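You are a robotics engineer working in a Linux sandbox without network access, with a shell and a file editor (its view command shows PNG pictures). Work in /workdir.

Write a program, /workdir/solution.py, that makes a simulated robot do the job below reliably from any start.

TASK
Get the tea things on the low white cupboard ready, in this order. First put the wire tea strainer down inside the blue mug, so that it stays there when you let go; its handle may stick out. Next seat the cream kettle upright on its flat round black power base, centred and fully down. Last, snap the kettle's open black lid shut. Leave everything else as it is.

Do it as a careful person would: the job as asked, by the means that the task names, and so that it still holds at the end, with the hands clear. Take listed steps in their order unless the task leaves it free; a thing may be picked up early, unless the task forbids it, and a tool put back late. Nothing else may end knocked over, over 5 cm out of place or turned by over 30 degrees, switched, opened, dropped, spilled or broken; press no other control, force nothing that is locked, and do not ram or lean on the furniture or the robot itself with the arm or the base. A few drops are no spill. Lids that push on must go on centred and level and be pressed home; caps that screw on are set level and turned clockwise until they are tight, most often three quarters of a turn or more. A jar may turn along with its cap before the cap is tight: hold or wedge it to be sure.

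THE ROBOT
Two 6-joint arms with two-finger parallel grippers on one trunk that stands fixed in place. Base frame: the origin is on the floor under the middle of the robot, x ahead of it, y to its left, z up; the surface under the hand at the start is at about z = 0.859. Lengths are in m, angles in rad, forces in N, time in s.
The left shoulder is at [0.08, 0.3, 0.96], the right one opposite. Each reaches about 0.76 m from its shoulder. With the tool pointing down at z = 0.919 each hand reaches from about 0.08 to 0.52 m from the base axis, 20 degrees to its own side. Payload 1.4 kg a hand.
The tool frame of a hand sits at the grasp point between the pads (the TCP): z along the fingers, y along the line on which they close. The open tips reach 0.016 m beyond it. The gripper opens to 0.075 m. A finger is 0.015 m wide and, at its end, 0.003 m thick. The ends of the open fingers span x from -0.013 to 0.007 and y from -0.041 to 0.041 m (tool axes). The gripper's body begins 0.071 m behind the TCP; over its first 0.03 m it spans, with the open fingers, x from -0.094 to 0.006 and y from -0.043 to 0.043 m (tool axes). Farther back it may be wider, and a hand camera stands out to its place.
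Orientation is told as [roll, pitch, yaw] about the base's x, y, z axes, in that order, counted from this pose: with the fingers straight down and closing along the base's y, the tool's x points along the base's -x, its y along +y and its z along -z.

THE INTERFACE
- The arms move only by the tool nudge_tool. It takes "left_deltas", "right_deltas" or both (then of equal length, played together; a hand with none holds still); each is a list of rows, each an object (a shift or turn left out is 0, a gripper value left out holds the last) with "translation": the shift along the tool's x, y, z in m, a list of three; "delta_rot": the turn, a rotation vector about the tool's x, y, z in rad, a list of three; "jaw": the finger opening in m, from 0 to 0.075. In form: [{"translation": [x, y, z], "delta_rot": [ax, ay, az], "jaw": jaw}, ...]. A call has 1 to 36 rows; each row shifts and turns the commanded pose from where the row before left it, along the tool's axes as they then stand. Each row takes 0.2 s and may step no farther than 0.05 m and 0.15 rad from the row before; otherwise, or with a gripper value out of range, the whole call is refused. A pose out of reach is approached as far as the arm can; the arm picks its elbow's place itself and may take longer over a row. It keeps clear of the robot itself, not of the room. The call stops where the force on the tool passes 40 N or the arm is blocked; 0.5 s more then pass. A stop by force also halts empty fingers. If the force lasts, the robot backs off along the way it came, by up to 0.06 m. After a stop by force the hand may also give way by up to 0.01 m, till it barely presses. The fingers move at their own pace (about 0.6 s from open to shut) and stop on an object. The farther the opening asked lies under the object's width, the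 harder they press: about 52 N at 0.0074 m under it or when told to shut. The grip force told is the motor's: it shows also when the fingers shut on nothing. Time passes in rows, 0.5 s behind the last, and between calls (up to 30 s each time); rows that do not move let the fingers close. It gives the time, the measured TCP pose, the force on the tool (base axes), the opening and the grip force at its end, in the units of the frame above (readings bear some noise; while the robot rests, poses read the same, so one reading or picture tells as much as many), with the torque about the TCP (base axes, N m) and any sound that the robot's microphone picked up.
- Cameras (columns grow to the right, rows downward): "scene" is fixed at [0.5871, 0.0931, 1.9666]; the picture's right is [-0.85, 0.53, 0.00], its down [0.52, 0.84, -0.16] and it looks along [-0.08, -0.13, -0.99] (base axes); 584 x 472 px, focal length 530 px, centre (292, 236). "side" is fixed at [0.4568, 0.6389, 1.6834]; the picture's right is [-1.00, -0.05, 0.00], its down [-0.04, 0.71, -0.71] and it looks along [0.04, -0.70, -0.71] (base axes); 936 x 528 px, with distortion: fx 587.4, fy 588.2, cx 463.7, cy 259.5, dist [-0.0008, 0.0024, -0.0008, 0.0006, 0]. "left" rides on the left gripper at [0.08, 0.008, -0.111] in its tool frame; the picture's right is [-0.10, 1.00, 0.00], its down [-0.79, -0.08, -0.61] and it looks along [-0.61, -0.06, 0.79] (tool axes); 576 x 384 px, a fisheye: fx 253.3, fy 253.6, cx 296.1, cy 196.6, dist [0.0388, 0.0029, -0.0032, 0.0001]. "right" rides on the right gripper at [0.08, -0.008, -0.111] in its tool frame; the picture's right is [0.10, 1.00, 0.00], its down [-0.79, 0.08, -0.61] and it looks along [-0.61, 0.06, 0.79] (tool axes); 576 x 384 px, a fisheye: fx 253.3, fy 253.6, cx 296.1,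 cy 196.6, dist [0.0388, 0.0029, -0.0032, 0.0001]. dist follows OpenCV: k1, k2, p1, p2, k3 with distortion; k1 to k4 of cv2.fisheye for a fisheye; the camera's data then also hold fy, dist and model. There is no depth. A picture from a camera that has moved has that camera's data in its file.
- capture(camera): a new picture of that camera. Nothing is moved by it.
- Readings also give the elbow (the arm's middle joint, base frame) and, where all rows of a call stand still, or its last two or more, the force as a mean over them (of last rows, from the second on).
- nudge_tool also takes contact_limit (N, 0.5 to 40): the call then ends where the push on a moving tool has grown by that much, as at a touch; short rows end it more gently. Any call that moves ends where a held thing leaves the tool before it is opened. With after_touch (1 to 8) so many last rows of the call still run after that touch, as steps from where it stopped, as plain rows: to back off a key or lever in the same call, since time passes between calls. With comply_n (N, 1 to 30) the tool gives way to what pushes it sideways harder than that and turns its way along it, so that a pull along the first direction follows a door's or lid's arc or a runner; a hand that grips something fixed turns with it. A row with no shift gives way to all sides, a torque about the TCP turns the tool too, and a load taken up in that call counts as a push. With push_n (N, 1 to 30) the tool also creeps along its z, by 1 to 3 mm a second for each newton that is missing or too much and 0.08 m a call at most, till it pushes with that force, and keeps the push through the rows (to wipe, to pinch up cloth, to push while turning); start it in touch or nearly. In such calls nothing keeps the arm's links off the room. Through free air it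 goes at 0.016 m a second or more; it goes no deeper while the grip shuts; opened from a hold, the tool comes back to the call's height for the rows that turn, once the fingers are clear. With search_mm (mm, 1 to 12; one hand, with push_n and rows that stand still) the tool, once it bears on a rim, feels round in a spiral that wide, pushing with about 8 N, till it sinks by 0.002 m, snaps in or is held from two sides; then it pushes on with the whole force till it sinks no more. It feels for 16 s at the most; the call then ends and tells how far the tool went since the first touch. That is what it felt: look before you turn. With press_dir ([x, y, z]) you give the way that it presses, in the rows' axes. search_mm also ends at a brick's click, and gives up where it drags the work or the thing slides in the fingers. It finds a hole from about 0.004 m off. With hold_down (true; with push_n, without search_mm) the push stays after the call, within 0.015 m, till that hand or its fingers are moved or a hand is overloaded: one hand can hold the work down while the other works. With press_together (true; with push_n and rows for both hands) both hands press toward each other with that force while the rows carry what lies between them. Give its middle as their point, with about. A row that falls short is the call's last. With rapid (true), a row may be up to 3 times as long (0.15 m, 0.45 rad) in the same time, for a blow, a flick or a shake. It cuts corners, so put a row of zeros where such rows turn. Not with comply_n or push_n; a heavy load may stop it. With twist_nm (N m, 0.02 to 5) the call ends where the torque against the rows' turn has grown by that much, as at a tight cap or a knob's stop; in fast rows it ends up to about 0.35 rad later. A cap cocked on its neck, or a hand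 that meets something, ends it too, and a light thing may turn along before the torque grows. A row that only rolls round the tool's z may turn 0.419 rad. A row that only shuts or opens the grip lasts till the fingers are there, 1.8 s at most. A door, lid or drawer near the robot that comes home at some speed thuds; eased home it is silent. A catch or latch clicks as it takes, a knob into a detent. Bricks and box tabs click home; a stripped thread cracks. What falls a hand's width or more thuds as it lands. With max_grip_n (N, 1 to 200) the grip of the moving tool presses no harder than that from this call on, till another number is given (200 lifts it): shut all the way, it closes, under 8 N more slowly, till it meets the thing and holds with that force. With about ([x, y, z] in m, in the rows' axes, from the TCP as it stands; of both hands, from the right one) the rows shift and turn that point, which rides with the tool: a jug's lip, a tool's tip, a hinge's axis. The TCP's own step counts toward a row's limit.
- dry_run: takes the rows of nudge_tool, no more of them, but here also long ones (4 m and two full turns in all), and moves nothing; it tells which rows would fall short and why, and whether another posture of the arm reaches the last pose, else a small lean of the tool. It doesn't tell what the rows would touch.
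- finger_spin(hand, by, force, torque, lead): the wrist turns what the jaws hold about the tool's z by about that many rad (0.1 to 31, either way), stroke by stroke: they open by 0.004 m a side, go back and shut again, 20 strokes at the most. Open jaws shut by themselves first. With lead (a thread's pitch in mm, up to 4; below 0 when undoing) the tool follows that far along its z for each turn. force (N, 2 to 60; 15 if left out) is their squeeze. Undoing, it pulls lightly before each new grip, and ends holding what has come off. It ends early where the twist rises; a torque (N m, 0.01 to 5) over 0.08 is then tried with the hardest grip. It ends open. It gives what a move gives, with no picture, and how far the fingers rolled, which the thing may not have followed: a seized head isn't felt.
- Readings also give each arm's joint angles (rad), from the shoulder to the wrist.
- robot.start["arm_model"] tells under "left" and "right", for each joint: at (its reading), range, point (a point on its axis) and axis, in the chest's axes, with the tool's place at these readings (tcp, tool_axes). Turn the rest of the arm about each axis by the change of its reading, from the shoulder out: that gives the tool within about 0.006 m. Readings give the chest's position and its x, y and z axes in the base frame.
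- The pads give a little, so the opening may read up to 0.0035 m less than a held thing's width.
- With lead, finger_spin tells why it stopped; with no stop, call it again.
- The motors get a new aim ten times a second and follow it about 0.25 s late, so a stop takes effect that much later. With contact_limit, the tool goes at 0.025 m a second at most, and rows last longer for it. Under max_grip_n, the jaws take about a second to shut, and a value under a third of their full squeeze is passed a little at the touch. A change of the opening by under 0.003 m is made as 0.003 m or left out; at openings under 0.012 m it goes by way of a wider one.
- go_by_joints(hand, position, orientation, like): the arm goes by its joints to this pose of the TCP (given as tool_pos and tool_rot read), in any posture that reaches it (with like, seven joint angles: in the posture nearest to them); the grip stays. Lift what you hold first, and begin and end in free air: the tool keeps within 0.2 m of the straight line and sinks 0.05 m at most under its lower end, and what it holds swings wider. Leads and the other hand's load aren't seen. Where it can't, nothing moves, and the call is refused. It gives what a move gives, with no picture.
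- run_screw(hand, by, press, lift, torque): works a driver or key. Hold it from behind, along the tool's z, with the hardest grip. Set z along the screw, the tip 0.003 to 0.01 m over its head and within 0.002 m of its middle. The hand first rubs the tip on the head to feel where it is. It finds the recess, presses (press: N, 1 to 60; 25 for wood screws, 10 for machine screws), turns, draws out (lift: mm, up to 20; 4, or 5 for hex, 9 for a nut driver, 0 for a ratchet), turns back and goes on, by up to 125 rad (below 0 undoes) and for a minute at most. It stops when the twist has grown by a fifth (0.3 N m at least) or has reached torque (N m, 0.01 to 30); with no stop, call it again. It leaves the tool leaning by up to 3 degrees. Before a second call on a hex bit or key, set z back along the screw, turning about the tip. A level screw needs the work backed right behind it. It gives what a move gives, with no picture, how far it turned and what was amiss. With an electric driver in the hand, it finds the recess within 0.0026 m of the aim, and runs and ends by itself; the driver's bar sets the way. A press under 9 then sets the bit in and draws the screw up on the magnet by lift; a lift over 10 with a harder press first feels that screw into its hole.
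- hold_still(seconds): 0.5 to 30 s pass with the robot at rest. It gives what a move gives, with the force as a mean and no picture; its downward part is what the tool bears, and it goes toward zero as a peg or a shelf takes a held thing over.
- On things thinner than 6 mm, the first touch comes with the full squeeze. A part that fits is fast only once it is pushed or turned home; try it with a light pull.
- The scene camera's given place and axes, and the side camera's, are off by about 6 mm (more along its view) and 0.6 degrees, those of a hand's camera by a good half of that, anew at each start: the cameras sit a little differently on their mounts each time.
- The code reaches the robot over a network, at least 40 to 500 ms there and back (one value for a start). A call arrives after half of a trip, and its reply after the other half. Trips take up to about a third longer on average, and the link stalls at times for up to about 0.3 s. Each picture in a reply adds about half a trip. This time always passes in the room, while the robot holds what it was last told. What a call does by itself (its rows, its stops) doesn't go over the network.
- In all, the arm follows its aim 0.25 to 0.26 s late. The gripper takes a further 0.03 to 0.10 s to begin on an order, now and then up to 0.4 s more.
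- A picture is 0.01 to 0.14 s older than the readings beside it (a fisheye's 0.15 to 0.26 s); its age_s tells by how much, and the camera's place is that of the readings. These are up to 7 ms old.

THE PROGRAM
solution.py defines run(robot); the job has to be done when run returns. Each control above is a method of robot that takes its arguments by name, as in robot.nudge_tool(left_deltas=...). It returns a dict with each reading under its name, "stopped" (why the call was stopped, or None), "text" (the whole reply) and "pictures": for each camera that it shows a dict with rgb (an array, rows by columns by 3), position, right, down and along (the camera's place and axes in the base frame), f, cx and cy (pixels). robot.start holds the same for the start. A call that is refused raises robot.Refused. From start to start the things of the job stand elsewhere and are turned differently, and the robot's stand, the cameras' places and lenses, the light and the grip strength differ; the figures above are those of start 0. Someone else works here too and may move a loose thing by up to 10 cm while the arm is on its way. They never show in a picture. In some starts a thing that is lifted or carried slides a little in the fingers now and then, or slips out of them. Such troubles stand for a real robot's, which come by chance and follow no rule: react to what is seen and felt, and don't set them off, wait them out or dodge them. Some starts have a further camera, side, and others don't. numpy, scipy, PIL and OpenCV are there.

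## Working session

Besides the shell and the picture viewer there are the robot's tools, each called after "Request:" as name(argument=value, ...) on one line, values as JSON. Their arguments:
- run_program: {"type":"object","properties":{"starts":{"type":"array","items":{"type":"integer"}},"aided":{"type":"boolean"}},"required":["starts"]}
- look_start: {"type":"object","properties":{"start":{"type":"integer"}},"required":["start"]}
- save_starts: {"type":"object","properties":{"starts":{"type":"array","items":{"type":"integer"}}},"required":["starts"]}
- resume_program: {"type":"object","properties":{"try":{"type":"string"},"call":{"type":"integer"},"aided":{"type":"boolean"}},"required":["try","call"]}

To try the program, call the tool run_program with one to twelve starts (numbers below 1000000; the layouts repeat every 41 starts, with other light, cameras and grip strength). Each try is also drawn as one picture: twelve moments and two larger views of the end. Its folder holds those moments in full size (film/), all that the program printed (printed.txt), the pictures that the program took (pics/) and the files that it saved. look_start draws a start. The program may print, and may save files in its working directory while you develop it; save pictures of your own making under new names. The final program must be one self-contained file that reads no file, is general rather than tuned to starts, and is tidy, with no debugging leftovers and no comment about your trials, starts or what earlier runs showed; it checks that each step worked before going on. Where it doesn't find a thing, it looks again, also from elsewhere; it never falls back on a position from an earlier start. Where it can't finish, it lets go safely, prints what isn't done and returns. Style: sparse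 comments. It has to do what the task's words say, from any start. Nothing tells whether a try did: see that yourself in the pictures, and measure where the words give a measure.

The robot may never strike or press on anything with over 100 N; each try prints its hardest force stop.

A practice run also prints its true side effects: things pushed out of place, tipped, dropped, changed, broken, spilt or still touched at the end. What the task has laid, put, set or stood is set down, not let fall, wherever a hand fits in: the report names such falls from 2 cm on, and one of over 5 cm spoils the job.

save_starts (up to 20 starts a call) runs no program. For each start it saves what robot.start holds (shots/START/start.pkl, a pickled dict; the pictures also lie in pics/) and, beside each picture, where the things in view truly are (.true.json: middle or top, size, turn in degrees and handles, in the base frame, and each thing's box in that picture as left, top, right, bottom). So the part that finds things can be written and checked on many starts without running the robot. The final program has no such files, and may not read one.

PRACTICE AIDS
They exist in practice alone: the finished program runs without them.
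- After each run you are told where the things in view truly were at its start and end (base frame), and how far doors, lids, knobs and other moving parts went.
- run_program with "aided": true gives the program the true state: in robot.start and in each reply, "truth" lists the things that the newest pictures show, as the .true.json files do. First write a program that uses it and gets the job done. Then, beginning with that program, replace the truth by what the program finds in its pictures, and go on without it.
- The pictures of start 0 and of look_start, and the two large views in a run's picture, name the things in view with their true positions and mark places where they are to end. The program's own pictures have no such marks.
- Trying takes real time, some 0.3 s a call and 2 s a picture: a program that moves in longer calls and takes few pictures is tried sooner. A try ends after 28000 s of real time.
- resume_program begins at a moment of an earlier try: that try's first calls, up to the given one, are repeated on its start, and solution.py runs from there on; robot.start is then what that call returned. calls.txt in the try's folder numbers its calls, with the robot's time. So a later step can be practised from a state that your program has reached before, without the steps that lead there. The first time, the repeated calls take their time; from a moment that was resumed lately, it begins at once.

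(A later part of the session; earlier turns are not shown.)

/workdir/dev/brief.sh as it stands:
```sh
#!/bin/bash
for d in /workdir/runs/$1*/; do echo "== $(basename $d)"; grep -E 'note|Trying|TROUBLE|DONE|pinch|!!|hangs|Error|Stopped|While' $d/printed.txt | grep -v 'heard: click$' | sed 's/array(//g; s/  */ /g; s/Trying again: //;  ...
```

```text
truly, at the end (base frame, m): tea strainer middle [0.508, -0.162, 0.952], turned -156.0 degrees; mug top [0.493, -0.169, 0.867], turned -100.0 degrees; kettle middle [0.599, 0.096, 0.974], turned 160.0 degrees; kettle base top [0.627, 0.084, 0.877], turned 176.0 degrees; kettle lid middle [0.625, 0.085, 1.075], turned to -0.0 degrees (shut 0.0, open 82.0); blender speed dial middle [0.427, -0.39, 0.945], turned to 0.0 degrees (shut 0.0, open 120.0); blender jug middle [0.52, -0.415, 1.113], turned -90.0 degrees; blender lid middle [0.52, -0.39, 1.222], turned -90.0 degrees; blender middle [0.52, -0.39, 0.935], turned -90.0 degrees; mug middle [0.49, -0.187, 0.907], turned -100.0 degrees; kettle switch middle [0.61, 0.194, 0.898], turned to 0.0 degrees (shut 0.0, open 14.0)
truly, parts that move: kettle lid turns from 0 (shut) to 82 (open) degrees: 82 at the start, -0 to 82 on the way, -0 at the end; blender speed dial turns from 0 (shut) to 120 (open) degrees: 0 at the start, 0 to 0 on the way, 0 at the end; right cupboard door turns from 0 (shut) to 108 (open) degrees: 0 at the start, 0 to 0 on the way, 0 at the end; kettle switch turns from 0 (shut) to 14 (open) degrees: 0 at the start, 0 to 0 on the way, 0 at the end; left cupboard door turns from 0 (shut) to 108 (open) degrees: 0 at the start, 0 to 0 on the way, 0 at the end
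                                                                                                                                                                                                                                                                                                                                                                                                                                                                                                                                                                                                                                                                                                                                                                                                                                                                                                                                                                                                                                                                                                                                                                                                                                                                                                                                                                                                                                                                                                                                                                                                                                                                                                                                                                                                                                                                                                                                                                                                                                                                                                                                                                                                                                                                                                                                                                                                                                                                                                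                                                                                                  .

start 309: the program ran to its end; ended at 472 s after 241 calls; force stops 0; side effects: none; picture: runs/070_start309/film.png
truly, at the start (base frame, m): tea strainer middle [0.47, -0.24, 0.884], turned 93.0 degrees; mug top [0.663, -0.177, 0.867], turned -107.0 degrees; kettle middle [0.569, -0.03, 0.958], turned -180.0 degrees; kettle base top [0.628, 0.245, 0.877], turned 178.0 degrees; kettle lid middle [0.547, -0.031, 1.116], turned to 81.9 degrees (shut 0.0, open 82.0); blender speed dial middle [0.527, -0.39, 0.945], turned to 0.0 degrees (shut 0.0, open 120.0); right cupboard door middle [0.417, -0.344, 0.67], turned to 0.0 degrees (shut 0.0, open 108.0); kettle base middle [0.628, 0.245, 0.871], turned 178.0 degrees; blender middle [0.62, -0.39, 0.935], turned -90.0 degrees; kettle switch middle [0.545, 0.067, 0.882], turned to -0.0 degrees (shut 0.0, open 14.0); mug middle [0.658, -0.194, 0.907], turned -107.0 degrees; left cupboard door middle [0.417, 0.104, 0.67], turned to 0.0 degrees (shut 0.0, open 108.0); blender jug middle [0.62, -0.415, 1.113], turned -90.0 degrees; kettle base cord middle [0.739, 0.075, 0.915]; blender lid middle [0.62, -0.39, 1.222], turned -90.0 degrees; blender cord middle [0.812, -0.29, 0.889]
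truly, at the end (base frame, m): tea strainer middle [0.682, -0.172, 0.952], turned -170.0 degrees; mug top [0.666, -0.175, 0.867], turned -108.0 degrees; kettle middle [0.595, 0.246, 0.974], turned 174.0 degrees; kettle base top [0.628, 0.245, 0.877], turned 178.0 degrees; kettle lid middle [0.623, 0.242, 1.075], turned to -0.0 degrees (shut 0.0, open 82.0); blender speed dial middle [0.527, -0.39, 0.945], turned to 0.0 degrees (shut 0.0, open 120.0); blender jug middle [0.62, -0.415, 1.113], turned -90.0 degrees; blender lid middle [0.62, -0.39, 1.222], turned -90.0 degrees; kettle switch middle [0.581, 0.344, 0.898], turned to 0.0 degrees (shut 0.0, open 14.0); blender middle [0.62, -0.39, 0.935], turned -90.0 degrees; kettle base middle [0.628, 0.245, 0.871], turned 178.0 degrees
truly, parts that move: kettle lid turns from 0 (shut) to 82 (open) degrees: 81.9 at the start, -0 to 82 on the way, -0 at the end; blender speed dial turns from 0 (shut) to 120 (open) degrees: 0 at the start, 0 to 0 on the way, 0 at the end; right cupboard door turns from 0 (shut) to 108 (open) degrees: 0 at the start, 0 to 0 on the way, 0 at the end; kettle switch turns from 0 (shut) to 14 (open) degrees: -0 at the start, -0 to -0 on the way, 0 at the end; left cupboard door turns from 0 (shut) to 108 (open) degrees: 0 at the start, 0 to 0 on the way, 0 at the end
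                                                                                                                                                                                                                                                                                                                                                                                                                                                                                                                                                                                                                                                                                                                                                                                                                                                                                                                                                                                                                                                                                                                                                                                                                                                                                                                                                                                                                                                                                                                                                                                                                                                                                                                                                                                                                                                                                                                                                                                                                                                                                                                                                                                                                                                                                                                                                                                                                                                                                                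                                                                                                  .

start 313: the program ran to its end; ended at 264 s after 158 calls; force stops 0; side effects: none; picture: runs/070_start313/film.png
truly, at the start (base frame, m): tea strainer middle [0.49, -0.13, 0.884], turned -90.0 degrees; mug top [0.613, -0.112, 0.867], turned 108.0 degrees; kettle middle [0.569, 0.07, 0.958], turned -180.0 degrees; kettle base top [0.546, 0.335, 0.877], turned -108.0 degrees; kettle lid middle [0.547, 0.069, 1.116], turned to 81.9 degrees (shut 0.0, open 82.0); blender speed dial middle [0.527, -0.29, 0.945], turned to 0.0 degrees (shut 0.0, open 120.0); kettle base middle [0.546, 0.335, 0.871], turned -108.0 degrees; right cupboard door middle [0.417, -0.244, 0.67], turned to 0.0 degrees (shut 0.0, open 108.0); blender middle [0.62, -0.29, 0.935], turned -90.0 degrees; left cupboard door middle [0.417, 0.204, 0.67], turned to 0.0 degrees (shut 0.0, open 108.0); blender drive middle [0.62, -0.29, 1.006], turned to 0.0 degrees (shut 0.0, open 180.0); mug middle [0.607, -0.095, 0.907], turned 108.0 degrees; blender jug middle [0.62, -0.315, 1.113], turned -90.0 degrees; kettle base cord middle [0.749, 0.202, 0.918]; blender lid middle [0.62, -0.29, 1.222], turned -90.0 degrees; blender cord middle [0.812, -0.19, 0.889]
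truly, at the end (base frame, m): tea strainer middle [0.634, -0.105, 0.955], turned -157.0 degrees; mug top [0.615, -0.112, 0.867], turned 108.0 degrees; kettle middle [0.513, 0.331, 0.974], turned -176.0 degrees; kettle base top [0.546, 0.335, 0.877], turned -109.0 degrees; kettle lid middle [0.541, 0.333, 1.075], turned to -0.0 degrees (shut 0.0, open 82.0); blender speed dial middle [0.527, -0.29, 0.945], turned to 0.0 degrees (shut 0.0, open 120.0); blender jug middle [0.62, -0.315, 1.113], turned -90.0 degrees; kettle base middle [0.546, 0.335, 0.871], turned -109.0 degrees; blender lid middle [0.62, -0.29, 1.222], turned -90.0 degrees; blender drive middle [0.62, -0.29, 1.006], turned to 0.0 degrees (shut 0.0, open 180.0); blender middle [0.62, -0.29, 0.935], turned -90.0 degrees
truly, parts that move: kettle lid turns from 0 (shut) to 82 (open) degrees: 81.9 at the start, -0 to 81.9 on the way, -0 at the end; blender speed dial turns from 0 (shut) to 120 (open) degrees: 0 at the start, 0 to 0 on the way, 0 at the end; right cupboard door turns from 0 (shut) to 108 (open) degrees: 0 at the start, 0 to 0 on the way, 0 at the end; left cupboard door turns from 0 (shut) to 108 (open) degrees: 0 at the start, 0 to 0 on the way, 0 at the end; blender drive turns from 0 (shut) to 180 (open) degrees: 0 at the start, 0 to 0 on the way, 0 at the end; kettle switch turns from 0 (shut) to 14 (open) degrees: -0 at the start, -0 to -0 on the way, 0 at the end
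                                                                                                                                                                                                                                                                                                                                                                                                                                                                                                                                                                                                                                                                                                                                                                                                                                                                                                                                                                                                                                                                                                                                                                                                                                                                                                                                                                                                                                                                                                                                                                                                                                                                                                                                                                                                                                                                                                                                                                                                                                                                                                                                                                                                                                                                                                                                                                                                                                                                                                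                                                                                                  .

start 314: the program ran to its end; ended at 311 s after 177 calls; force stops 0; side effects: none; picture: runs/070_start314/film.png
truly, at the start (base frame, m): tea strainer middle [0.44, -0.18, 0.884], turned -90.0 degrees; mug top [0.574, -0.168, 0.867], turned 18.0 degrees; kettle middle [0.516, 0.018, 0.958], turned -179.0 degrees; kettle base top [0.689, 0.137, 0.877], turned 174.0 degrees; kettle lid middle [0.494, 0.018, 1.116], turned to 82.0 degrees (shut 0.0, open 82.0); blender speed dial middle [0.477, -0.34, 0.945], turned to 0.0 degrees (shut 0.0, open 120.0); kettle switch middle [0.49, 0.115, 0.882], turned to 0.0 degrees (shut 0.0, open 14.0); right cupboard door middle [0.367, -0.294, 0.67], turned to 0.0 degrees (shut 0.0, open 108.0); left cupboard door middle [0.367, 0.154, 0.67], turned to 0.0 degrees (shut 0.0, open 108.0); blender middle [0.57, -0.34, 0.935], turned -90.0 degrees; mug middle [0.591, -0.163, 0.907], turned 18.0 degrees; kettle base middle [0.689, 0.137, 0.871], turned 174.0 degrees; blender jug middle [0.57, -0.365, 1.113], turned -90.0 degrees; blender lid middle [0.57, -0.34, 1.222], turned -90.0 degrees
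truly, at the end (base frame, m): tea strainer middle [0.602, -0.162, 0.954], turned -160.0 degrees; mug top [0.583, -0.169, 0.867], turned 19.0 degrees; kettle middle [0.659, 0.145, 0.974], turned 166.0 degrees; kettle base top [0.689, 0.137, 0.877], turned 174.0 degrees; kettle lid middle [0.686, 0.137, 1.075], turned to -0.0 degrees (shut 0.0, open 82.0); blender speed dial middle [0.477, -0.34, 0.945], turned to 0.0 degrees (shut 0.0, open 120.0); blender jug middle [0.57, -0.365, 1.113], turned -90.0 degrees; blender lid middle [0.57, -0.34, 1.222], turned -90.0 degrees; blender middle [0.57, -0.34, 0.935], turned -90.0 degrees; mug middle [0.6, -0.163, 0.907], turned 19.0 degrees
truly, parts that move: kettle lid turns from 0 (shut) to 82 (open) degrees: 82 at the start, -0 to 82 on the way, -0 at the end; blender speed dial turns from 0 (shut) to 120 (open) degrees: 0 at the start, 0 to 0 on the way, 0 at the end; kettle switch turns from 0 (shut) to 14 (open) degrees: 0 at the start, 0 to 0 on the way, 0 at the end; right cupboard door turns from 0 (shut) to 108 (open) degrees: 0 at the start, 0 to 0 on the way, 0 at the end; left cupboard door turns from 0 (shut) to 108 (open) degrees: 0 at the start, 0 to 0 on the way, 0 at the end
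                                                                                                                                                                                                                                                                                                                                                                                                                                                                                                                                                                                                                                                                                                                                                                                                                                                                                                                                                                                                                                                                                                                                                                                                                                                                                                                                                                                                                                                                                                                                                                                                                                                                                                                                                                                                                                                                                                                                                                                                                                                                                                                                                                                                                                                                                                                                                                                                                                                                                                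                                                                                                  .

start 315: the program ran to its end; ended at 248 s after 144 calls; force stops 0; side effects: none; picture: runs/070_start315/film.png
truly, at the start (base frame, m): tea strainer middle [0.413, -0.222, 0.884], turned -90.0 degrees; mug top [0.546, -0.231, 0.867], turned 42.0 degrees; kettle middle [0.517, -0.031, 0.958], turned 180.0 degrees; kettle base top [0.677, 0.084, 0.877], turned -52.0 degrees; kettle lid middle [0.495, -0.031, 1.116], turned to 82.0 degrees (shut 0.0, open 82.0); blender speed dial middle [0.477, -0.39, 0.945], turned to 0.0 degrees (shut 0.0, open 120.0); right cupboard door middle [0.367, -0.344, 0.67], turned to 0.0 degrees (shut 0.0, open 108.0); kettle switch middle [0.494, 0.066, 0.882], turned to 0.0 degrees (shut 0.0, open 14.0); mug middle [0.559, -0.219, 0.907], turned 42.0 degrees; blender middle [0.57, -0.39, 0.935], turned -90.0 degrees; left cupboard door middle [0.367, 0.104, 0.67], turned to 0.0 degrees (shut 0.0, open 108.0); blender drive middle [0.57, -0.39, 1.006], turned to 0.0 degrees (shut 0.0, open 180.0); blender jug middle [0.57, -0.415, 1.113], turned -90.0 degrees; kettle base middle [0.677, 0.084, 0.871], turned -52.0 degrees; blender lid middle [0.57, -0.39, 1.222], turned -90.0 degrees
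truly, at the end (base frame, m): tea strainer middle [0.567, -0.225, 0.952], turned -172.0 degrees; mug top [0.55, -0.228, 0.867], turned 45.0 degrees; kettle middle [0.645, 0.095, 0.974], turned 161.0 degrees; kettle base top [0.677, 0.084, 0.877], turned -52.0 degrees; kettle lid middle [0.671, 0.085, 1.075], turned to -0.0 degrees (shut 0.0, open 82.0); blender speed dial middle [0.477, -0.39, 0.945], turned to 0.0 degrees (shut 0.0, open 120.0); blender jug middle [0.57, -0.415, 1.113], turned -90.0 degrees; blender lid middle [0.57, -0.39, 1.222], turned -90.0 degrees; blender drive middle [0.57, -0.39, 1.006], turned to 0.0 degrees (shut 0.0, open 180.0); blender middle [0.57, -0.39, 0.935], turned -90.0 degrees; mug middle [0.563, -0.215, 0.907], turned 45.0 degrees
truly, parts that move: kettle lid turns from 0 (shut) to 82 (open) degrees: 82 at the start, -0 to 82 on the way, -0 at the end; blender speed dial turns from 0 (shut) to 120 (open) degrees: 0 at the start, 0 to 0 on the way, 0 at the end; right cupboard door turns from 0 (shut) to 108 (open) degrees: 0 at the start, 0 to 0 on the way, 0 at the end; kettle switch turns from 0 (shut) to 14 (open) degrees: 0 at the start, 0 to 0 on the way, 0 at the end; left cupboard door turns from 0 (shut) to 108 (open) degrees: 0 at the start, 0 to 0 on the way, 0 at the end; blender drive turns from 0 (shut) to 180 (open) degrees: 0 at the start, 0 to 0 on the way, 0 at the end
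                                                                                                                                                                                                                                                                                                                                                                                                                                                                                                                                                                                                                                                                                                                                                                                                                                                                                                                                                                                                                                                                                                                                                                                                                                                                                                                                                                                                                                                                                                                                                                                                                                                                                                                                                                                                                                                                                                                                                                                                                                                                                                                                                                                                                                                                                                                                                                                                                                                                                                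                                                                                                  .

start 316: the program ran to its end; ended at 216 s after 153 calls; force stops 0; side effects: none; picture: runs/070_start316/film.png
truly, at the start (base frame, m): tea strainer middle [0.49, -0.18, 0.884], turned -90.0 degrees; mug top [0.594, -0.128, 0.867], turned -103.0 degrees; kettle middle [0.569, 0.02, 0.958], turned -180.0 degrees; kettle base top [0.712, 0.25, 0.877], turned -171.0 degrees; kettle lid middle [0.547, 0.019, 1.116], turned to 81.9 degrees (shut 0.0, open 82.0); blender speed dial middle [0.527, -0.34, 0.945], turned to 0.0 degrees (shut 0.0, open 120.0); right cupboard door middle [0.417, -0.294, 0.67], turned to 0.0 degrees (shut 0.0, open 108.0); blender middle [0.62, -0.34, 0.935], turned -90.0 degrees; kettle switch middle [0.545, 0.117, 0.882], turned to -0.0 degrees (shut 0.0, open 14.0); blender drive middle [0.62, -0.34, 1.006], turned to 0.0 degrees (shut 0.0, open 180.0); mug middle [0.59, -0.145, 0.907], turned -103.0 degrees; left cupboard door middle [0.417, 0.154, 0.67], turned to 0.0 degrees (shut 0.0, open 108.0); blender jug middle [0.62, -0.365, 1.113], turned -90.0 degrees; kettle base middle [0.712, 0.25, 0.871], turned -171.0 degrees; blender lid middle [0.62, -0.34, 1.222], turned -90.0 degrees; blender cord middle [0.812, -0.24, 0.889]
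truly, at the end (base frame, m): tea strainer middle [0.622, -0.119, 0.956], turned -157.0 degrees; mug top [0.603, -0.127, 0.867], turned -108.0 degrees; kettle middle [0.68, 0.253, 0.974], turned 175.0 degrees; kettle base top [0.712, 0.25, 0.877], turned -171.0 degrees; kettle lid middle [0.707, 0.25, 1.075], turned to -0.0 degrees (shut 0.0, open 82.0); blender speed dial middle [0.527, -0.34, 0.945], turned to 0.0 degrees (shut 0.0, open 120.0); blender jug middle [0.62, -0.365, 1.113], turned -90.0 degrees; blender lid middle [0.62, -0.34, 1.222], turned -90.0 degrees; blender drive middle [0.62, -0.34, 1.006], turned to 0.0 degrees (shut 0.0, open 180.0); blender middle [0.62, -0.34, 0.935], turned -90.0 degrees; kettle switch middle [0.663, 0.351, 0.898], turned to 0.0 degrees (shut 0.0, open 14.0)
truly, parts that move: kettle lid turns from 0 (shut) to 82 (open) degrees: 81.9 at the start, -0 to 81.9 on the way, -0 at the end; blender speed dial turns from 0 (shut) to 120 (open) degrees: 0 at the start, 0 to 0 on the way, 0 at the end; right cupboard door turns from 0 (shut) to 108 (open) degrees: 0 at the start, 0 to 0 on the way, 0 at the end; kettle switch turns from 0 (shut) to 14 (open) degrees: -0 at the start, -0 to -0 on the way, 0 at the end; blender drive turns from 0 (shut) to 180 (open) degrees: 0 at the start, 0 to 0 on the way, 0 at the end; left cupboard door turns from 0 (shut) to 108 (open) degrees: 0 at the start, 0 to 0 on the way, 0 at the end
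                                                                                                                                                                                                                                                                                                                                                                                                                                                                                                                                                                                                                                                                                                                                                                                                                                                                                                                                                                                                                                                                                                                                                                                                                                                                                                                                                                                                                                                                                                                                                                                                                                                                                                                                                                                                                                                                                                                                                                                                                                                                                                                                                                                                                                                                                                                                                                                                                                                                                                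                                                                                                  .

start 318: the program ran to its end; ended at 288 s after 179 calls; force stops 0; side effects: none; picture: runs/070_start318/film.png
truly, at the start (base frame, m): tea strainer middle [0.49, -0.18, 0.884], turned -90.0 degrees; mug top [0.614, -0.135, 0.867], turned -41.0 degrees; kettle middle [0.569, 0.02, 0.958], turned -180.0 degrees; kettle base top [0.512, 0.228, 0.877], turned -102.0 degrees; kettle lid middle [0.547, 0.019, 1.116], turned to 81.9 degrees (shut 0.0, open 82.0); kettle base middle [0.512, 0.228, 0.871], turned -102.0 degrees; blender speed dial middle [0.527, -0.34, 0.945], turned to 0.0 degrees (shut 0.0, open 120.0); right cupboard door middle [0.417, -0.294, 0.67], turned to 0.0 degrees (shut 0.0, open 108.0); blender middle [0.62, -0.34, 0.935], turned -90.0 degrees; kettle switch middle [0.545, 0.117, 0.882], turned to -0.0 degrees (shut 0.0, open 14.0); left cupboard door middle [0.417, 0.154, 0.67], turned to 0.0 degrees (shut 0.0, open 108.0); mug middle [0.628, -0.147, 0.907], turned -41.0 degrees; blender jug middle [0.62, -0.365, 1.113], turned -90.0 degrees; kettle base cord middle [0.735, 0.128, 0.917]; blender lid middle [0.62, -0.34, 1.222], turned -90.0 degrees; blender cord middle [0.812, -0.24, 0.889]
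truly, at the end (base frame, m): tea strainer middle [0.633, -0.128, 0.952], turned -163.0 degrees; mug top [0.617, -0.133, 0.867], turned -44.0 degrees; kettle middle [0.482, 0.233, 0.974], turned 172.0 degrees; kettle base top [0.512, 0.228, 0.877], turned -102.0 degrees; kettle lid middle [0.509, 0.228, 1.075], turned to -0.0 degrees (shut 0.0, open 82.0); kettle switch middle [0.471, 0.332, 0.898], turned to 0.0 degrees (shut 0.0, open 14.0); blender speed dial middle [0.527, -0.34, 0.945], turned to 0.0 degrees (shut 0.0, open 120.0); blender jug middle [0.62, -0.365, 1.113], turned -90.0 degrees; blender lid middle [0.62, -0.34, 1.222], turned -90.0 degrees; kettle base middle [0.512, 0.228, 0.871], turned -102.0 degrees; blender middle [0.62, -0.34, 0.935], turned -90.0 degrees
truly, parts that move: kettle lid turns from 0 (shut) to 82 (open) degrees: 81.9 at the start, -0 to 81.9 on the way, -0 at the end; blender speed dial turns from 0 (shut) to 120 (open) degrees: 0 at the start, 0 to 0 on the way, 0 at the end; right cupboard door turns from 0 (shut) to 108 (open) degrees: 0 at the start, 0 to 0 on the way, 0 at the end; kettle switch turns from 0 (shut) to 14 (open) degrees: -0 at the start, -0 to -0 on the way, 0 at the end; left cupboard door turns from 0 (shut) to 108 (open) degrees: 0 at the start, 0 to 0 on the way, 0 at the end
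                                                                                                                                                                                                                                                                                                                                                                                                                                                                                                                                                                                                                                                                                                                                                                                                                                                                                                                                                                                                                                                                                                                                                                                                                                                                                                                                                                                                                                                                                                                                                                                                                                                                                                                                                                                                                                                                                                                                                                                                                                                                                                                                                                                                                                                                                                                                                                                                                                                                                                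                                                                                                  .

start 320: the program ran to its end; ended at 288 s after 163 calls; force stops 0; side effects: none; picture: runs/070_start320/film.png
truly, at the start (base frame, m): tea strainer middle [0.39, -0.18, 0.884], turned -90.0 degrees; kettle middle [0.472, 0.041, 0.958], turned -169.0 degrees; kettle base top [0.558, 0.242, 0.877], turned -91.0 degrees; kettle lid middle [0.451, 0.036, 1.116], turned to 81.9 degrees (shut 0.0, open 82.0); blender speed dial middle [0.427, -0.34, 0.945], turned to 0.0 degrees (shut 0.0, open 120.0); kettle base middle [0.558, 0.242, 0.871], turned -91.0 degrees; kettle switch middle [0.43, 0.131, 0.882], turned to -0.0 degrees (shut 0.0, open 14.0); right cupboard door middle [0.317, -0.294, 0.67], turned to 0.0 degrees (shut 0.0, open 108.0); blender middle [0.52, -0.34, 0.935], turned -90.0 degrees; left cupboard door middle [0.317, 0.154, 0.67], turned to 0.0 degrees (shut 0.0, open 108.0); blender jug middle [0.52, -0.365, 1.113], turned -90.0 degrees; kettle base cord middle [0.732, 0.126, 0.889]; blender lid middle [0.52, -0.34, 1.222], turned -90.0 degrees; mug middle [0.663, -0.101, 0.907], turned 73.0 degrees; blender cord middle [0.712, -0.24, 0.889]
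truly, at the end (base frame, m): tea strainer middle [0.681, -0.115, 0.947], turned -159.0 degrees; mug top [0.662, -0.122, 0.867], turned 76.0 degrees; kettle middle [0.525, 0.245, 0.974], turned 173.0 degrees; kettle base top [0.558, 0.242, 0.877], turned -91.0 degrees; kettle lid middle [0.553, 0.241, 1.075], turned to -0.0 degrees (shut 0.0, open 82.0); blender speed dial middle [0.427, -0.34, 0.945], turned to 0.0 degrees (shut 0.0, open 120.0); blender jug middle [0.52, -0.365, 1.113], turned -90.0 degrees; blender lid middle [0.52, -0.34, 1.222], turned -90.0 degrees; blender middle [0.52, -0.34, 0.935], turned -90.0 degrees; kettle switch middle [0.514, 0.344, 0.898], turned to 0.0 degrees (shut 0.0, open 14.0); kettle base middle [0.558, 0.242, 0.871], turned -91.0 degrees
truly, parts that move: kettle lid turns from 0 (shut) to 82 (open) degrees: 81.9 at the start, -0 to 81.9 on the way, -0 at the end; blender speed dial turns from 0 (shut) to 120 (open) degrees: 0 at the start, 0 to 0 on the way, 0 at the end; kettle switch turns from 0 (shut) to 14 (open) degrees: -0 at the start, -0 to -0 on the way, 0 at the end; right cupboard door turns from 0 (shut) to 108 (open) degrees: 0 at the start, 0 to 0 on the way, 0 at the end; left cupboard door turns from 0 (shut) to 108 (open) degrees: 0 at the start, 0 to 0 on the way, 0 at the end
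                                                                                                                                                                                                                                                                                                                                                                                                                                                                                                                                                                                                                                                                                                                                                                                                                                                                                                                                                                                                                                                                                                                                                                                                                                                                                                                                                                                                                                                                                                                                                                                                                                                                                                                                                                                                                                                                                                                                                                                                                                                                                                                                                                                                                                                                                                                                                                                                                                                                                                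                                                                                                  .
```

```bash
cd /workdir; dev/brief.sh 070 50 30 | paste - - | cut -c1-500; cat src/i_kettle.py src/k_job.py src/z_run.py
```

```text
== 070_start304	 pinch right [0.08 1.6 0. 3.14]|the strainer isn't where it was.| pinch right [0.09 1.6 0. 3.14]| flat 0.7| !! stopped (left hand): the held thing left the t|the kettle can't be carried on: it has slipped in 
== 070_start307	 pinch right [0.08 1.6 0. 3.14]| !! stopped in row 9 (right hand): the held thing |the right hand was stopped: stopped in row 9 (righ| pinch right [ 0.07 1.45 -0.17 0. ]| pinch right [0.08 1.45 0. 3.14]|the strainer doesn't lie as it seemed to.| pinch right [0.08 1.45 0. 3.14]|the strainer doesn't lie as it seemed to.| pinch right [0.09 1.45 0. 3.14]| flat 0.3
== 070_start308	 pinch right [0.08 1.75 0. 3.14]| flat 0.0
== 070_start309	 pinch right [0.08 1.75 0. 3.14]|the strainer isn't where it was.| pinch right [ 0.07 1.45 -0.34 3.14]|the strainer isn't in the fingers.| pinch right [ 0.07 1.45 -0.34 3.14]|the strainer isn't in the fingers.| !! heard: thud| pinch right [0.08 2.05 0. 3.14]| pinch right [0.09 1.9 0. 3.14]| flat 0.2
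== 070_start313	 pinch right [0.09 1.9 0. 3.14]| flat 0.0
== 070_start314	 pinch right [0.08 1.75 0. 3.14]|the strainer isn't where it was.| pinch right [0.08 2.2 0. 3.14]| pinch right [0.09 1.9 0. 3.14]| flat 0.4
== 070_start315	 pinch right [0.08 1.75 0. 3.14]| flat 0.4
== 070_start316	 pinch right [0.09 1.9 0. 3.14]| flat 0.9
== 070_start318	 pinch right [0.09 1.9 0. 3.14]| !! stopped in row 5 (right hand): the held thing |the strainer isn't in the fingers.| pinch right [0.09 1.9 0. 3.14]| flat 0.2
== 070_start320	 pinch right [0.08 1.75 0. 3.14]| !! stopped in row 5 (right hand): the held thing |the right hand was stopped: stopped in row 5 (righ| pinch right [0.07 1.75 0. 3.14]| flat 0.4| !! left hand out of reach, approached as far as t|the left hand was stopped: out of reach.
# ---------------------------------------------------------------- the kettle

KETTLE_CENTRE = (0.005, 0.0, 0.08)
KETTLE_BALLS = np.array([(0, 0, 0.07, 0.078), (0, 0, 0.15, 0.068), (-0.065, 0, 0.185, 0.014), (0.055, -0.095, 0.024, 0.018)]
                        + [(0.056, y, z, 0.03) for y, z in ((0.035, 0.26), (-0.035, 0.26), (0, 0.295))]
                        + [(x, y, 0.02, 0.03) for x, y, _ in circle(0.05, 0, 10)[0]])
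HANDLE_JAW = 0.046
WHOLE_KETTLE = ("kettle", "kettle handle", "kettle lid")


def handle_grip(dip, height=0.124):
    """The tool in the kettle's frame: the fingers take the handle's upright and their tips prop the wall."""
    axes = tool_axes(np.pi, dip)
    return pose([np.interp(height, [0.08, 0.19], [0.0686, 0.0554]), 0, height] - axes @ [-0.008, 0, 0.016], axes)


def way_in(grip):
    """How far back from a grip the fingertips are clear of the handle."""
    return (grip[:3, 3] - [0.1225, 0, grip[2, 3]]) @ grip[:3, 2] + 0.045


def upright(K, height):
    return shifted(standing(K[0, 3], K[1, 3], yaw_of(K)), UP * height)


def hops(*poses):
    return np.concatenate([between(A, B, 0.04, 0.15) for A, B in zip(poses, poses[1:])])


class KettleJob(StrainerJob):
    fouled = False  # The cord lies across the base or props it up.
    base_was = np.full(2, np.inf)

    def carry_height(self):
        return 0.077 if self.fouled else 0.043

    def on_base(self, yaw, height=0.0):
        B = self.sight.where("base")
        return B @ pose(UP * (SEAT + height), turn(np.asarray(yaw - yaw_of(B))[..., None] * UP))

    def rate_carry(self, hand, held, kettles):
        load = balls_in_tool(held, KETTLE_BALLS)
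        return self.ease(hand, kettles @ np.linalg.inv(held), 0.025, load=load, touch=("table", "base"), skip=WHOLE_KETTLE)

    def plan_seat(self, hand, held):
        """Merit of the best turn for the kettle on its base, and that turn."""
        away = self.sight.where("base")[:3, 3] - arm_root(hand)
        turns = np.arange(-0.9, 0.91, 0.1)
        yaws = np.arctan2(away[1], away[0]) + np.pi + turns
        heights = 0.0, self.carry_height() - 0.023
        merit = np.minimum(*(self.rate_carry(hand, held, self.on_base(yaws, height)) for height in heights))
        back = backed(self.on_base(yaws) @ np.linalg.inv(held), 0.075)
        merit = np.minimum(merit, self.ease(hand, back, HANDLE_JAW, skip=WHOLE_KETTLE))
        merit -= 0.3 * np.abs(turns)
        return merit.max(), yaws[merit.argmax()]

    def plan_handle(self, K):
        """Merit, hand and grip of the best hold for carrying a kettle that stands at K."""
        best = (-1.0, None, None)
        for hand in SIDE:
            self.furnish(hand).things["kettle"] = K
            for dip in (0.56, 0.48, 0.4):
                grip = handle_grip(dip)
                tools = np.stack([K @ grip, backed(K @ grip, 0.075)])
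                merit = self.ease(hand, tools, HANDLE_JAW, 0.008, skip=("kettle", "kettle handle")).min()
                merit = min(merit, self.plan_seat(hand, np.linalg.inv(grip))[0]) - 1.5 * (0.56 - dip)
                best = max(best, (merit, hand, grip), key=lambda b: b[0])
        return best

    def rate_turn(self, hand, kettles, grips):
        """For each grip, the ease of turning the kettle up to each of these poses and letting go there."""
        room, ease = self.furnish(hand), []
        gaps = room.distance(place(kettles, KETTLE_BALLS[:, :3]), ("table", *WHOLE_KETTLE)) - KETTLE_BALLS[:, 3]
        gaps = np.minimum(gaps.min(1) - min(gaps[0].min() - 0.005, 0), kettles[:, 0, 3] - room.front - 0.075)
        for K in kettles:
            room.things["kettle"] = K
            tools = np.stack([K @ grips, backed(K @ grips, 0.045)])
            ease.append(self.ease(hand, tools, HANDLE_JAW, 0.008, skip=("kettle handle",)))
        on_way, clear_of = np.moveaxis(ease, 1, 0)
        on_way = np.minimum.accumulate(np.minimum(on_way, gaps[:, None] / 0.01))
        return np.minimum(on_way, np.minimum(clear_of, clear_of[0]))

    def plan_turn(self):
        """Hand, grip and way for turning the kettle on the cupboard, by its handle, which is taken from the side."""
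        K, best = self.sight.where("kettle"), (-9.0, None)
        skews, dips, heights = combinations(np.arange(-0.3, 0.41, 0.1), np.arange(0.1, 0.7, 0.1), [0.1, 0.125])
        for hand, side in SIDE.items():
            grips = pose(0.1225 * X_AXIS + UP * heights[:, None], tool_axes(side * (skews - np.pi / 2), dips))
            angles = np.arange(0, min(side * (np.pi - yaw_of(K)) % (2 * np.pi), 2.5), 0.15)[:, None]
            for shift in [np.zeros(3), *circle(0.025, 0, 8)[0]]:
                kettles = shifted(K @ pose(np.zeros(3), turn(side * angles * UP)), shift * np.minimum(angles / 0.6, 1))
                ease = self.rate_turn(hand, kettles, grips)
                merit = np.where((ease > 0.15) & (angles > 0.3), np.minimum(ease, 0.8) + 0.5 * angles, -99)
                step, i = np.unravel_index(merit.argmax(), merit.shape)
                merit = merit[step, i] - 4 * np.linalg.norm(shift) + max(self.plan_handle(kettles[step])[0], 0)
                best = max(best, (merit, (hand, grips[i], kettles[1:step + 1])), key=lambda b: b[0])
        if best[1] is None:
            raise Trouble("the kettle's handle is out of reach")
        return best[1]

    def plan_carry(self, hand, start, goal):
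        self.furnish(hand)
        held, middle, best = self.sight.value["kettle"], shifted(goal, (start - goal)[:3, 3] / 2), (-9.0, None)
        for width in np.linspace(0, 1, 60):
            d = self.rng.normal(size=3) * width
            via = middle @ pose(0.07 * d * [1, 1, 0], turn(UP * (0.3 * d[2] + wrap(yaw_of(start) - yaw_of(goal)) / 2)))
            path = hops(start, via, goal) if width else hops(start, goal)
            merit = self.rate_carry(hand, held, path)
            best = max(best, (0.7 * merit.min() + 0.3 * merit.mean() - 0.02 * len(path), path), key=lambda b: b[0])
        return best[1]

    def take_handle(self, hand, grip):
        sight = self.sight

        def tool_at(distance):
            return backed(sight.where("kettle") @ grip, distance)

        self.go_home(other(hand))
        self.furnish(hand)
        near = way_in(grip)
        far = max(near + 0.035, near, key=lambda distance: min(self.ease(hand, tool_at(distance)[None], HANDLE_JAW)[0], 0.5))
        self.travel(hand, tool_at(far), HANDLE_JAW)
        self.look(hand, "kettle")
        self.settle(hand, tool_at(near), 0.002)
        self.look(hand, "kettle")
        self.handled.add("kettle")
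        self.slide(hand, tool_at(0.007))
        self.settle(hand, tool_at(0.0), tries=2)
        self.grip(hand, 0.0)
        sight.loosen("kettle", [0.002, 0.002, 0.001, 0.01, 0.01, 0.03])
        self.look(hand)
        sight.hand_over("kettle", hand, [0.001] * 3 + [0.01] * 3)
        self.load[hand] = balls_in_tool(sight.value["kettle"], KETTLE_BALLS)
        self.weight, self.bias, self.hold = 0.0, np.zeros(6), sight.jaw[hand]
        if "kettle" in self.doubted or not 0.014 < sight.jaw[hand] < 0.027:
            raise Lost("the kettle's handle isn't in the fingers")

    def aim_past(self, hand, K):
        """Aims the joints past the kettle's pose K by as much as they give under its weight and their friction."""
        sight = self.sight
        held, slack = sight.value["kettle"], SLACK + self.weight * SLACK_PER_NEWTON
        q = inverse(hand, K @ np.linalg.inv(held))[0] - sight.value[hand + " joints"]
        way = np.clip((q - sight.joints[hand]) / 0.003, -1, 1)
        return self.command(hand, q + self.weight * sag(hand, q, spot(held, KETTLE_CENTRE)) + self.bias + 0.85 * slack * way)

    def bear(self, hand, K, hanging=True):
        """Takes the kettle toward K; while it hangs free, the joints' lag tells its weight."""
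        sight = self.sight
        before = sight.joints[hand]
        stopped = self.aim_past(hand, K)
        if stopped or abs(sight.jaw[hand] - self.hold) > 0.002:
            self.doubted.add("kettle")
            raise Lost(f"the kettle can't be carried on: {stopped or 'it has slipped in the fingers'}")
        if hanging:
            give = sag(hand, sight.joints[hand], spot(sight.value["kettle"], KETTLE_CENTRE))
            moved, slack = sight.joints[hand] - before, SLACK + self.weight * SLACK_PER_NEWTON
            rest = self.lag(hand) - self.weight * give - self.bias
            rest -= np.where(np.abs(moved) > 0.002, slack * np.sign(moved), np.clip(rest, -slack, slack))
            more = (rest * give / slack**2).sum() / (give**2 / slack**2).sum()
            more = np.clip(more, -0.5, 0.5)
            self.weight += more
            self.bias = np.clip(self.bias + 0.7 * (rest - more * give), -0.025, 0.025)

    def check_kettle(self, hand, *needed):
        sight = self.sight
        sight.loosen("kettle", [0.001, 0.001, 0.002, 0.02, 0.04, 0.02], (0.11, 0, 0.16))
        sight.loosen(hand + " joints", [0.003, 0.006, 0.006, 0.006, 0.005, 0.005])
        self.look(hand, "kettle", *needed)

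    def lift_kettle(self, hand):
        sight = self.sight
        K = sight.where("kettle")
        goal = upright(K, K[2, 3] - TABLE + 0.022)
        for self.weight in (3.5, 7.0):
            self.bear(hand, shifted(K, 0.001 * self.weight * UP), hanging=False)
        for self.weight in np.arange(9.0, 16.0, 1.0):
            self.bear(hand, goal, hanging=False)
            self.check_kettle(hand)
            K = sight.where("kettle")
            if K[2, 3] - 0.078 * np.sin(tilt_of(K)) > goal[2, 3] - 0.014:
                return
        raise Lost("the kettle doesn't come up")

    def seating(self):
        """How far the kettle is off the middle of its base, how far above its seat, and how much it leans."""
        K = np.linalg.inv(self.sight.where("base")) @ self.sight.where("kettle")
        return np.linalg.norm(K[:2, 3]), K[2, 3] - SEAT, tilt_of(K)

    def kettle_is_seated(self, lenience):
        """A kettle that has caught on the base's rim stands some millimetres high or leans by a few degrees."""
        off, above, lean = self.seating()
        down = above < 0.013 if self.fouled else max(above, 0) / 0.0033 + lean / 0.043 < 1.25 + 0.45 * lenience
        return off < 0.003 * (1 + lenience + self.fouled) and down and not self.doubted & {"kettle", "base"}

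    def base_from_above(self):
        poses = self.sight.now("scene", self.last["scene"])
        return (np.linalg.inv(poses["camera"]) @ poses["base"])[:2, 3]

    def base_has_moved(self):
        return "base" in self.doubted or np.linalg.norm(self.base_from_above() - self.base_was) > 0.018

    def size_up_base(self):
        """The base may lie on its own cord; a near view tells how it leans."""
        sight = self.sight
        hand = "left" if sight.where("base")[1, 3] > -0.1 else "right"
        away = sight.where("base")[:3, 3] - arm_root(hand)
        near = backed(pose(sight.where("base")[:3, 3], tool_axes(np.arctan2(away[1], away[0]), 0.7)), 0.3)
        self.travel(hand, self.vantage(hand, near, "base"))
        picture = self.picture(hand)
        sight.choose_lie(hand, picture, self.last["scene"].pose[:3, 3], "base", [np.eye(4), *PROPPED],
                         [0.008, 0.008, 0.004, 0.05, 0.05, 0.001])
        self.take_in(hand, picture)
        if tilt_of(sight.where("base")) > 0.08:
            self.fouled = True
        else:
            sight.put("base", upright(sight.where("base"), 0.0))
        self.go_home(hand)
        self.look("scene", "base")
        self.base_was = self.base_from_above()

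    def expect_base_to_give(self):
        """A propped base tips about half way back over its low edge under the kettle."""
        B = self.sight.where("base")
        edge = B[:3, 3] + 0.089 * unit(B[:3, 2] * [1, 1, 0])
        give = turn(np.cross(B[:3, 2], UP) / 2)
        tipped = pose(edge + give @ (B[:3, 3] - edge), give @ B[:3, :3])
        self.sight.put("base", tipped, [0.003, 0.003, 0.004, 0.04, 0.04, 0.001])
        self.watched.discard("base")

    def carry(self, hand, goal, outward):
        sight, height = self.sight, self.carry_height()
        self.bear(hand, upright(sight.where("kettle"), height))
        self.check_kettle(hand)
        path = self.plan_carry(hand, upright(sight.where("kettle"), height), upright(goal, height))
        # A short first step turns the joints' friction round while the kettle is still in the clear.
        for K in [between(upright(sight.where("kettle"), height), path[0], 0.015)[0], *path]:
            self.bear(hand, K)
            self.check_kettle(hand)
            self.look("scene")
            if outward and self.base_has_moved():
                raise Lost("the base has moved")
            if outward and np.linalg.norm((sight.where("kettle") - K)[:2, 3]) > 0.018:
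                raise Lost("something is in the kettle's way")

    def seat_error(self):
        B = self.sight.where("base")
        return B[:3, :2] @ spot(np.linalg.inv(B), self.sight.where("kettle")[:3, 3])[:2]

    def lower_on_base(self, hand):
        """Centres the kettle just over its seat and lets it down; a miss is allowed for the next time."""
        yaw, allowance = yaw_of(self.sight.where("kettle")), np.zeros(3)
        hover, propped = 0.028 if self.fouled else 0.01, tilt_of(self.sight.where("base")) > 0.15
        if propped:
            self.expect_base_to_give()
        for K in between(self.sight.where("kettle"), self.on_base(yaw, hover), 0.025, 0.08)[:-1]:
            self.bear(hand, K)
        for attempt in range(4):
            for _ in range(4):
                self.bear(hand, shifted(self.on_base(yaw, hover), allowance))
                self.check_kettle(hand, "base")
                self.look("scene")
                miss = np.linalg.norm(self.seat_error() - allowance)
                if miss < 0.0025:
                    break
            if miss > 0.008:
                raise Lost("the kettle can't be centred over the base")
            weight = self.weight
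            for height in np.linspace(hover - 0.008, 0.002, round(hover / 0.01)):
                self.bear(hand, shifted(self.on_base(yaw, height), allowance), hanging=False)
            self.weight = 0.65 * weight
            self.bear(hand, shifted(self.on_base(yaw), allowance), hanging=False)
            self.check_kettle(hand, "base")
            self.look("scene")
            if attempt == 3 or propped or self.kettle_is_seated(0.0):
                return
            allowance -= 0.5 * np.clip(self.seat_error(), -0.005, 0.005)
            self.weight = weight
            self.bear(hand, self.on_base(yaw, hover + 0.008), hanging=False)

    def bring_to_base(self, hand):
        sight = self.sight
        origin = sight.where("kettle")
        self.look("scene")
        if self.base_has_moved():
            raise Lost("the base has moved")
        self.lift_kettle(hand)
        try:
            if self.seating()[0] > 0.015:
                self.furnish(hand)
                self.carry(hand, self.on_base(self.plan_seat(hand, sight.value["kettle"])[1]), outward=True)
            self.lower_on_base(hand)
        except Lost:
            if "kettle" not in self.doubted:
                self.carry(hand, origin, outward=False)
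            raise
        finally:
            self.watched.add("base")

    def turn_kettle(self, hand, kettles):
        for part in np.array_split(kettles, 1 + len(kettles) // 5):
            stopped = self.slide(hand, *part @ np.linalg.inv(self.sight.value["kettle"]))
            if stopped:
                raise Lost(f"the kettle doesn't turn: {stopped}")
            self.sight.loosen("kettle", [0.002, 0.002, 0.002, 0.02, 0.02, 0.1], (0.1225, 0, 0.11))
            self.check_kettle(hand)

    def set_kettle_down(self, hand):
        """Lets the kettle down where it is, hands its weight over and draws back."""
        sight = self.sight
        K, flex = sight.where("kettle"), self.weight * FLEX_PER_NEWTON
        if not self.kettle_is_seated(1.0):
            K = kettle_at_rest(upright(K, 0.0), sight.where("base"))
        way_down = [(T, 1.0) for T in between(sight.where("kettle"), K, 0.018, 0.1)[:-1]]
        for T, share in way_down + [(K, 0.85), (K, 0.55), (K, 0.0)]:
            self.weight, self.bias = share * self.weight, share * self.bias
            if sight.jaw[hand] > 0.012:
                self.aim_past(hand, T)
        self.command(hand, sight.joints[hand])
        back = way_in(np.linalg.inv(sight.value["kettle"])) + 0.005
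        self.let_go(hand, "kettle", HANDLE_JAW)
        sight.value[hand + " joints"] = sight.value[hand + " joints"] - flex
        sight.loosen(hand + " joints", [0.003, 0.008, 0.008, 0.008, 0.005, 0.005])
        sight.loosen("kettle", [0.002, 0.002, 0.004, 0.02, 0.02, 0.02])
        self.slide(hand, backed(self.tool(hand), back))
        self.look(hand)
        self.look("scene")

    def move_kettle(self):
        """Carries the kettle to its base, or turns it first if its handle can't be taken for that."""
        merit, hand, grip = self.plan_handle(self.sight.where("kettle"))
        if merit < 0.1:
            hand, grip, way_round = self.plan_turn()
        try:
            self.take_handle(hand, grip)
            if merit < 0.1:
                self.turn_kettle(hand, way_round)
            else:
                self.bring_to_base(hand)
        finally:
            if "kettle" in self.sight.holder:
                self.set_kettle_down(hand)

    def seat_kettle(self):
        for attempt in range(8):
            try:
                self.find("kettle", "base", "mug", "blender")
                if self.kettle_is_seated(0.1 + 0.15 * attempt):
                    return
                if self.base_has_moved():
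                    self.size_up_base()
                self.move_kettle()
            except Lost as reason:
                print(f"Trying again: {reason}.")
        if not self.kettle_is_seated(1.3):
            raise Trouble("the kettle isn't seated on its base")

    def put_kettle_on_base(self):
        self.find("base")
        self.fouled = self.sight.cord_across_base(self.last["scene"])
        self.seat_kettle()
        if self.fouled:
            print("The base's cord is in the way, so the kettle may not sit level and fully down.")
# ---------------------------------------------------------------- the whole job


class Job(LidJob):
    def get_ready(self):
        self.seek("scene")
        for hand in SIDE:
            self.slide(hand, shifted(self.tool(hand), 0.07 * UP), step=0.03)
            self.go_home(hand)
        self.seek("scene")

    def stand_clear(self):
        """Sets down whatever is still held and takes the hands away."""
        for hand in SIDE:
            for clear_up in (self.empty_hand, self.go_home):
                try:
                    clear_up(hand)
                except (Trouble, self.robot.Refused) as reason:
                    print(f"While clearing the {hand} hand: {reason}.")

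    def empty_hand(self, hand):
        if self.sight.holder.get("kettle") == hand:
            self.set_kettle_down(hand)
        if self.sight.holder.get("strainer") == hand:
            self.lay_strainer(hand)

    def check_result(self):
        self.stand_clear()
        self.look("scene")
        self.find("kettle", "base", "mug")
        if self.sight.mesh_in_mouth("scene", self.last["scene"]) < MESH_SHOWS:
            raise Trouble("the strainer doesn't show in the mug any more")
        if not self.kettle_is_seated(1.4):
            print("The kettle has shifted on its base; seating it again.")
            self.seat_kettle()
            self.stand_clear()
def run(robot):
    job = Job(robot)
    steps = [("looking round", job.get_ready), ("strainer in the mug", job.put_strainer_in_mug),
             ("kettle on its base", job.put_kettle_on_base), ("lid shut", job.shut_lid), ("last check", job.check_result)]
    try:
        while steps:
            steps[0][1]()
            print(f"Done: {steps.pop(0)[0]}.")
    except (Trouble, robot.Refused) as reason:
        job.stand_clear()
        print(f"Stopped: {reason}. Not done: {', '.join(name for name, _ in steps)}.")
```

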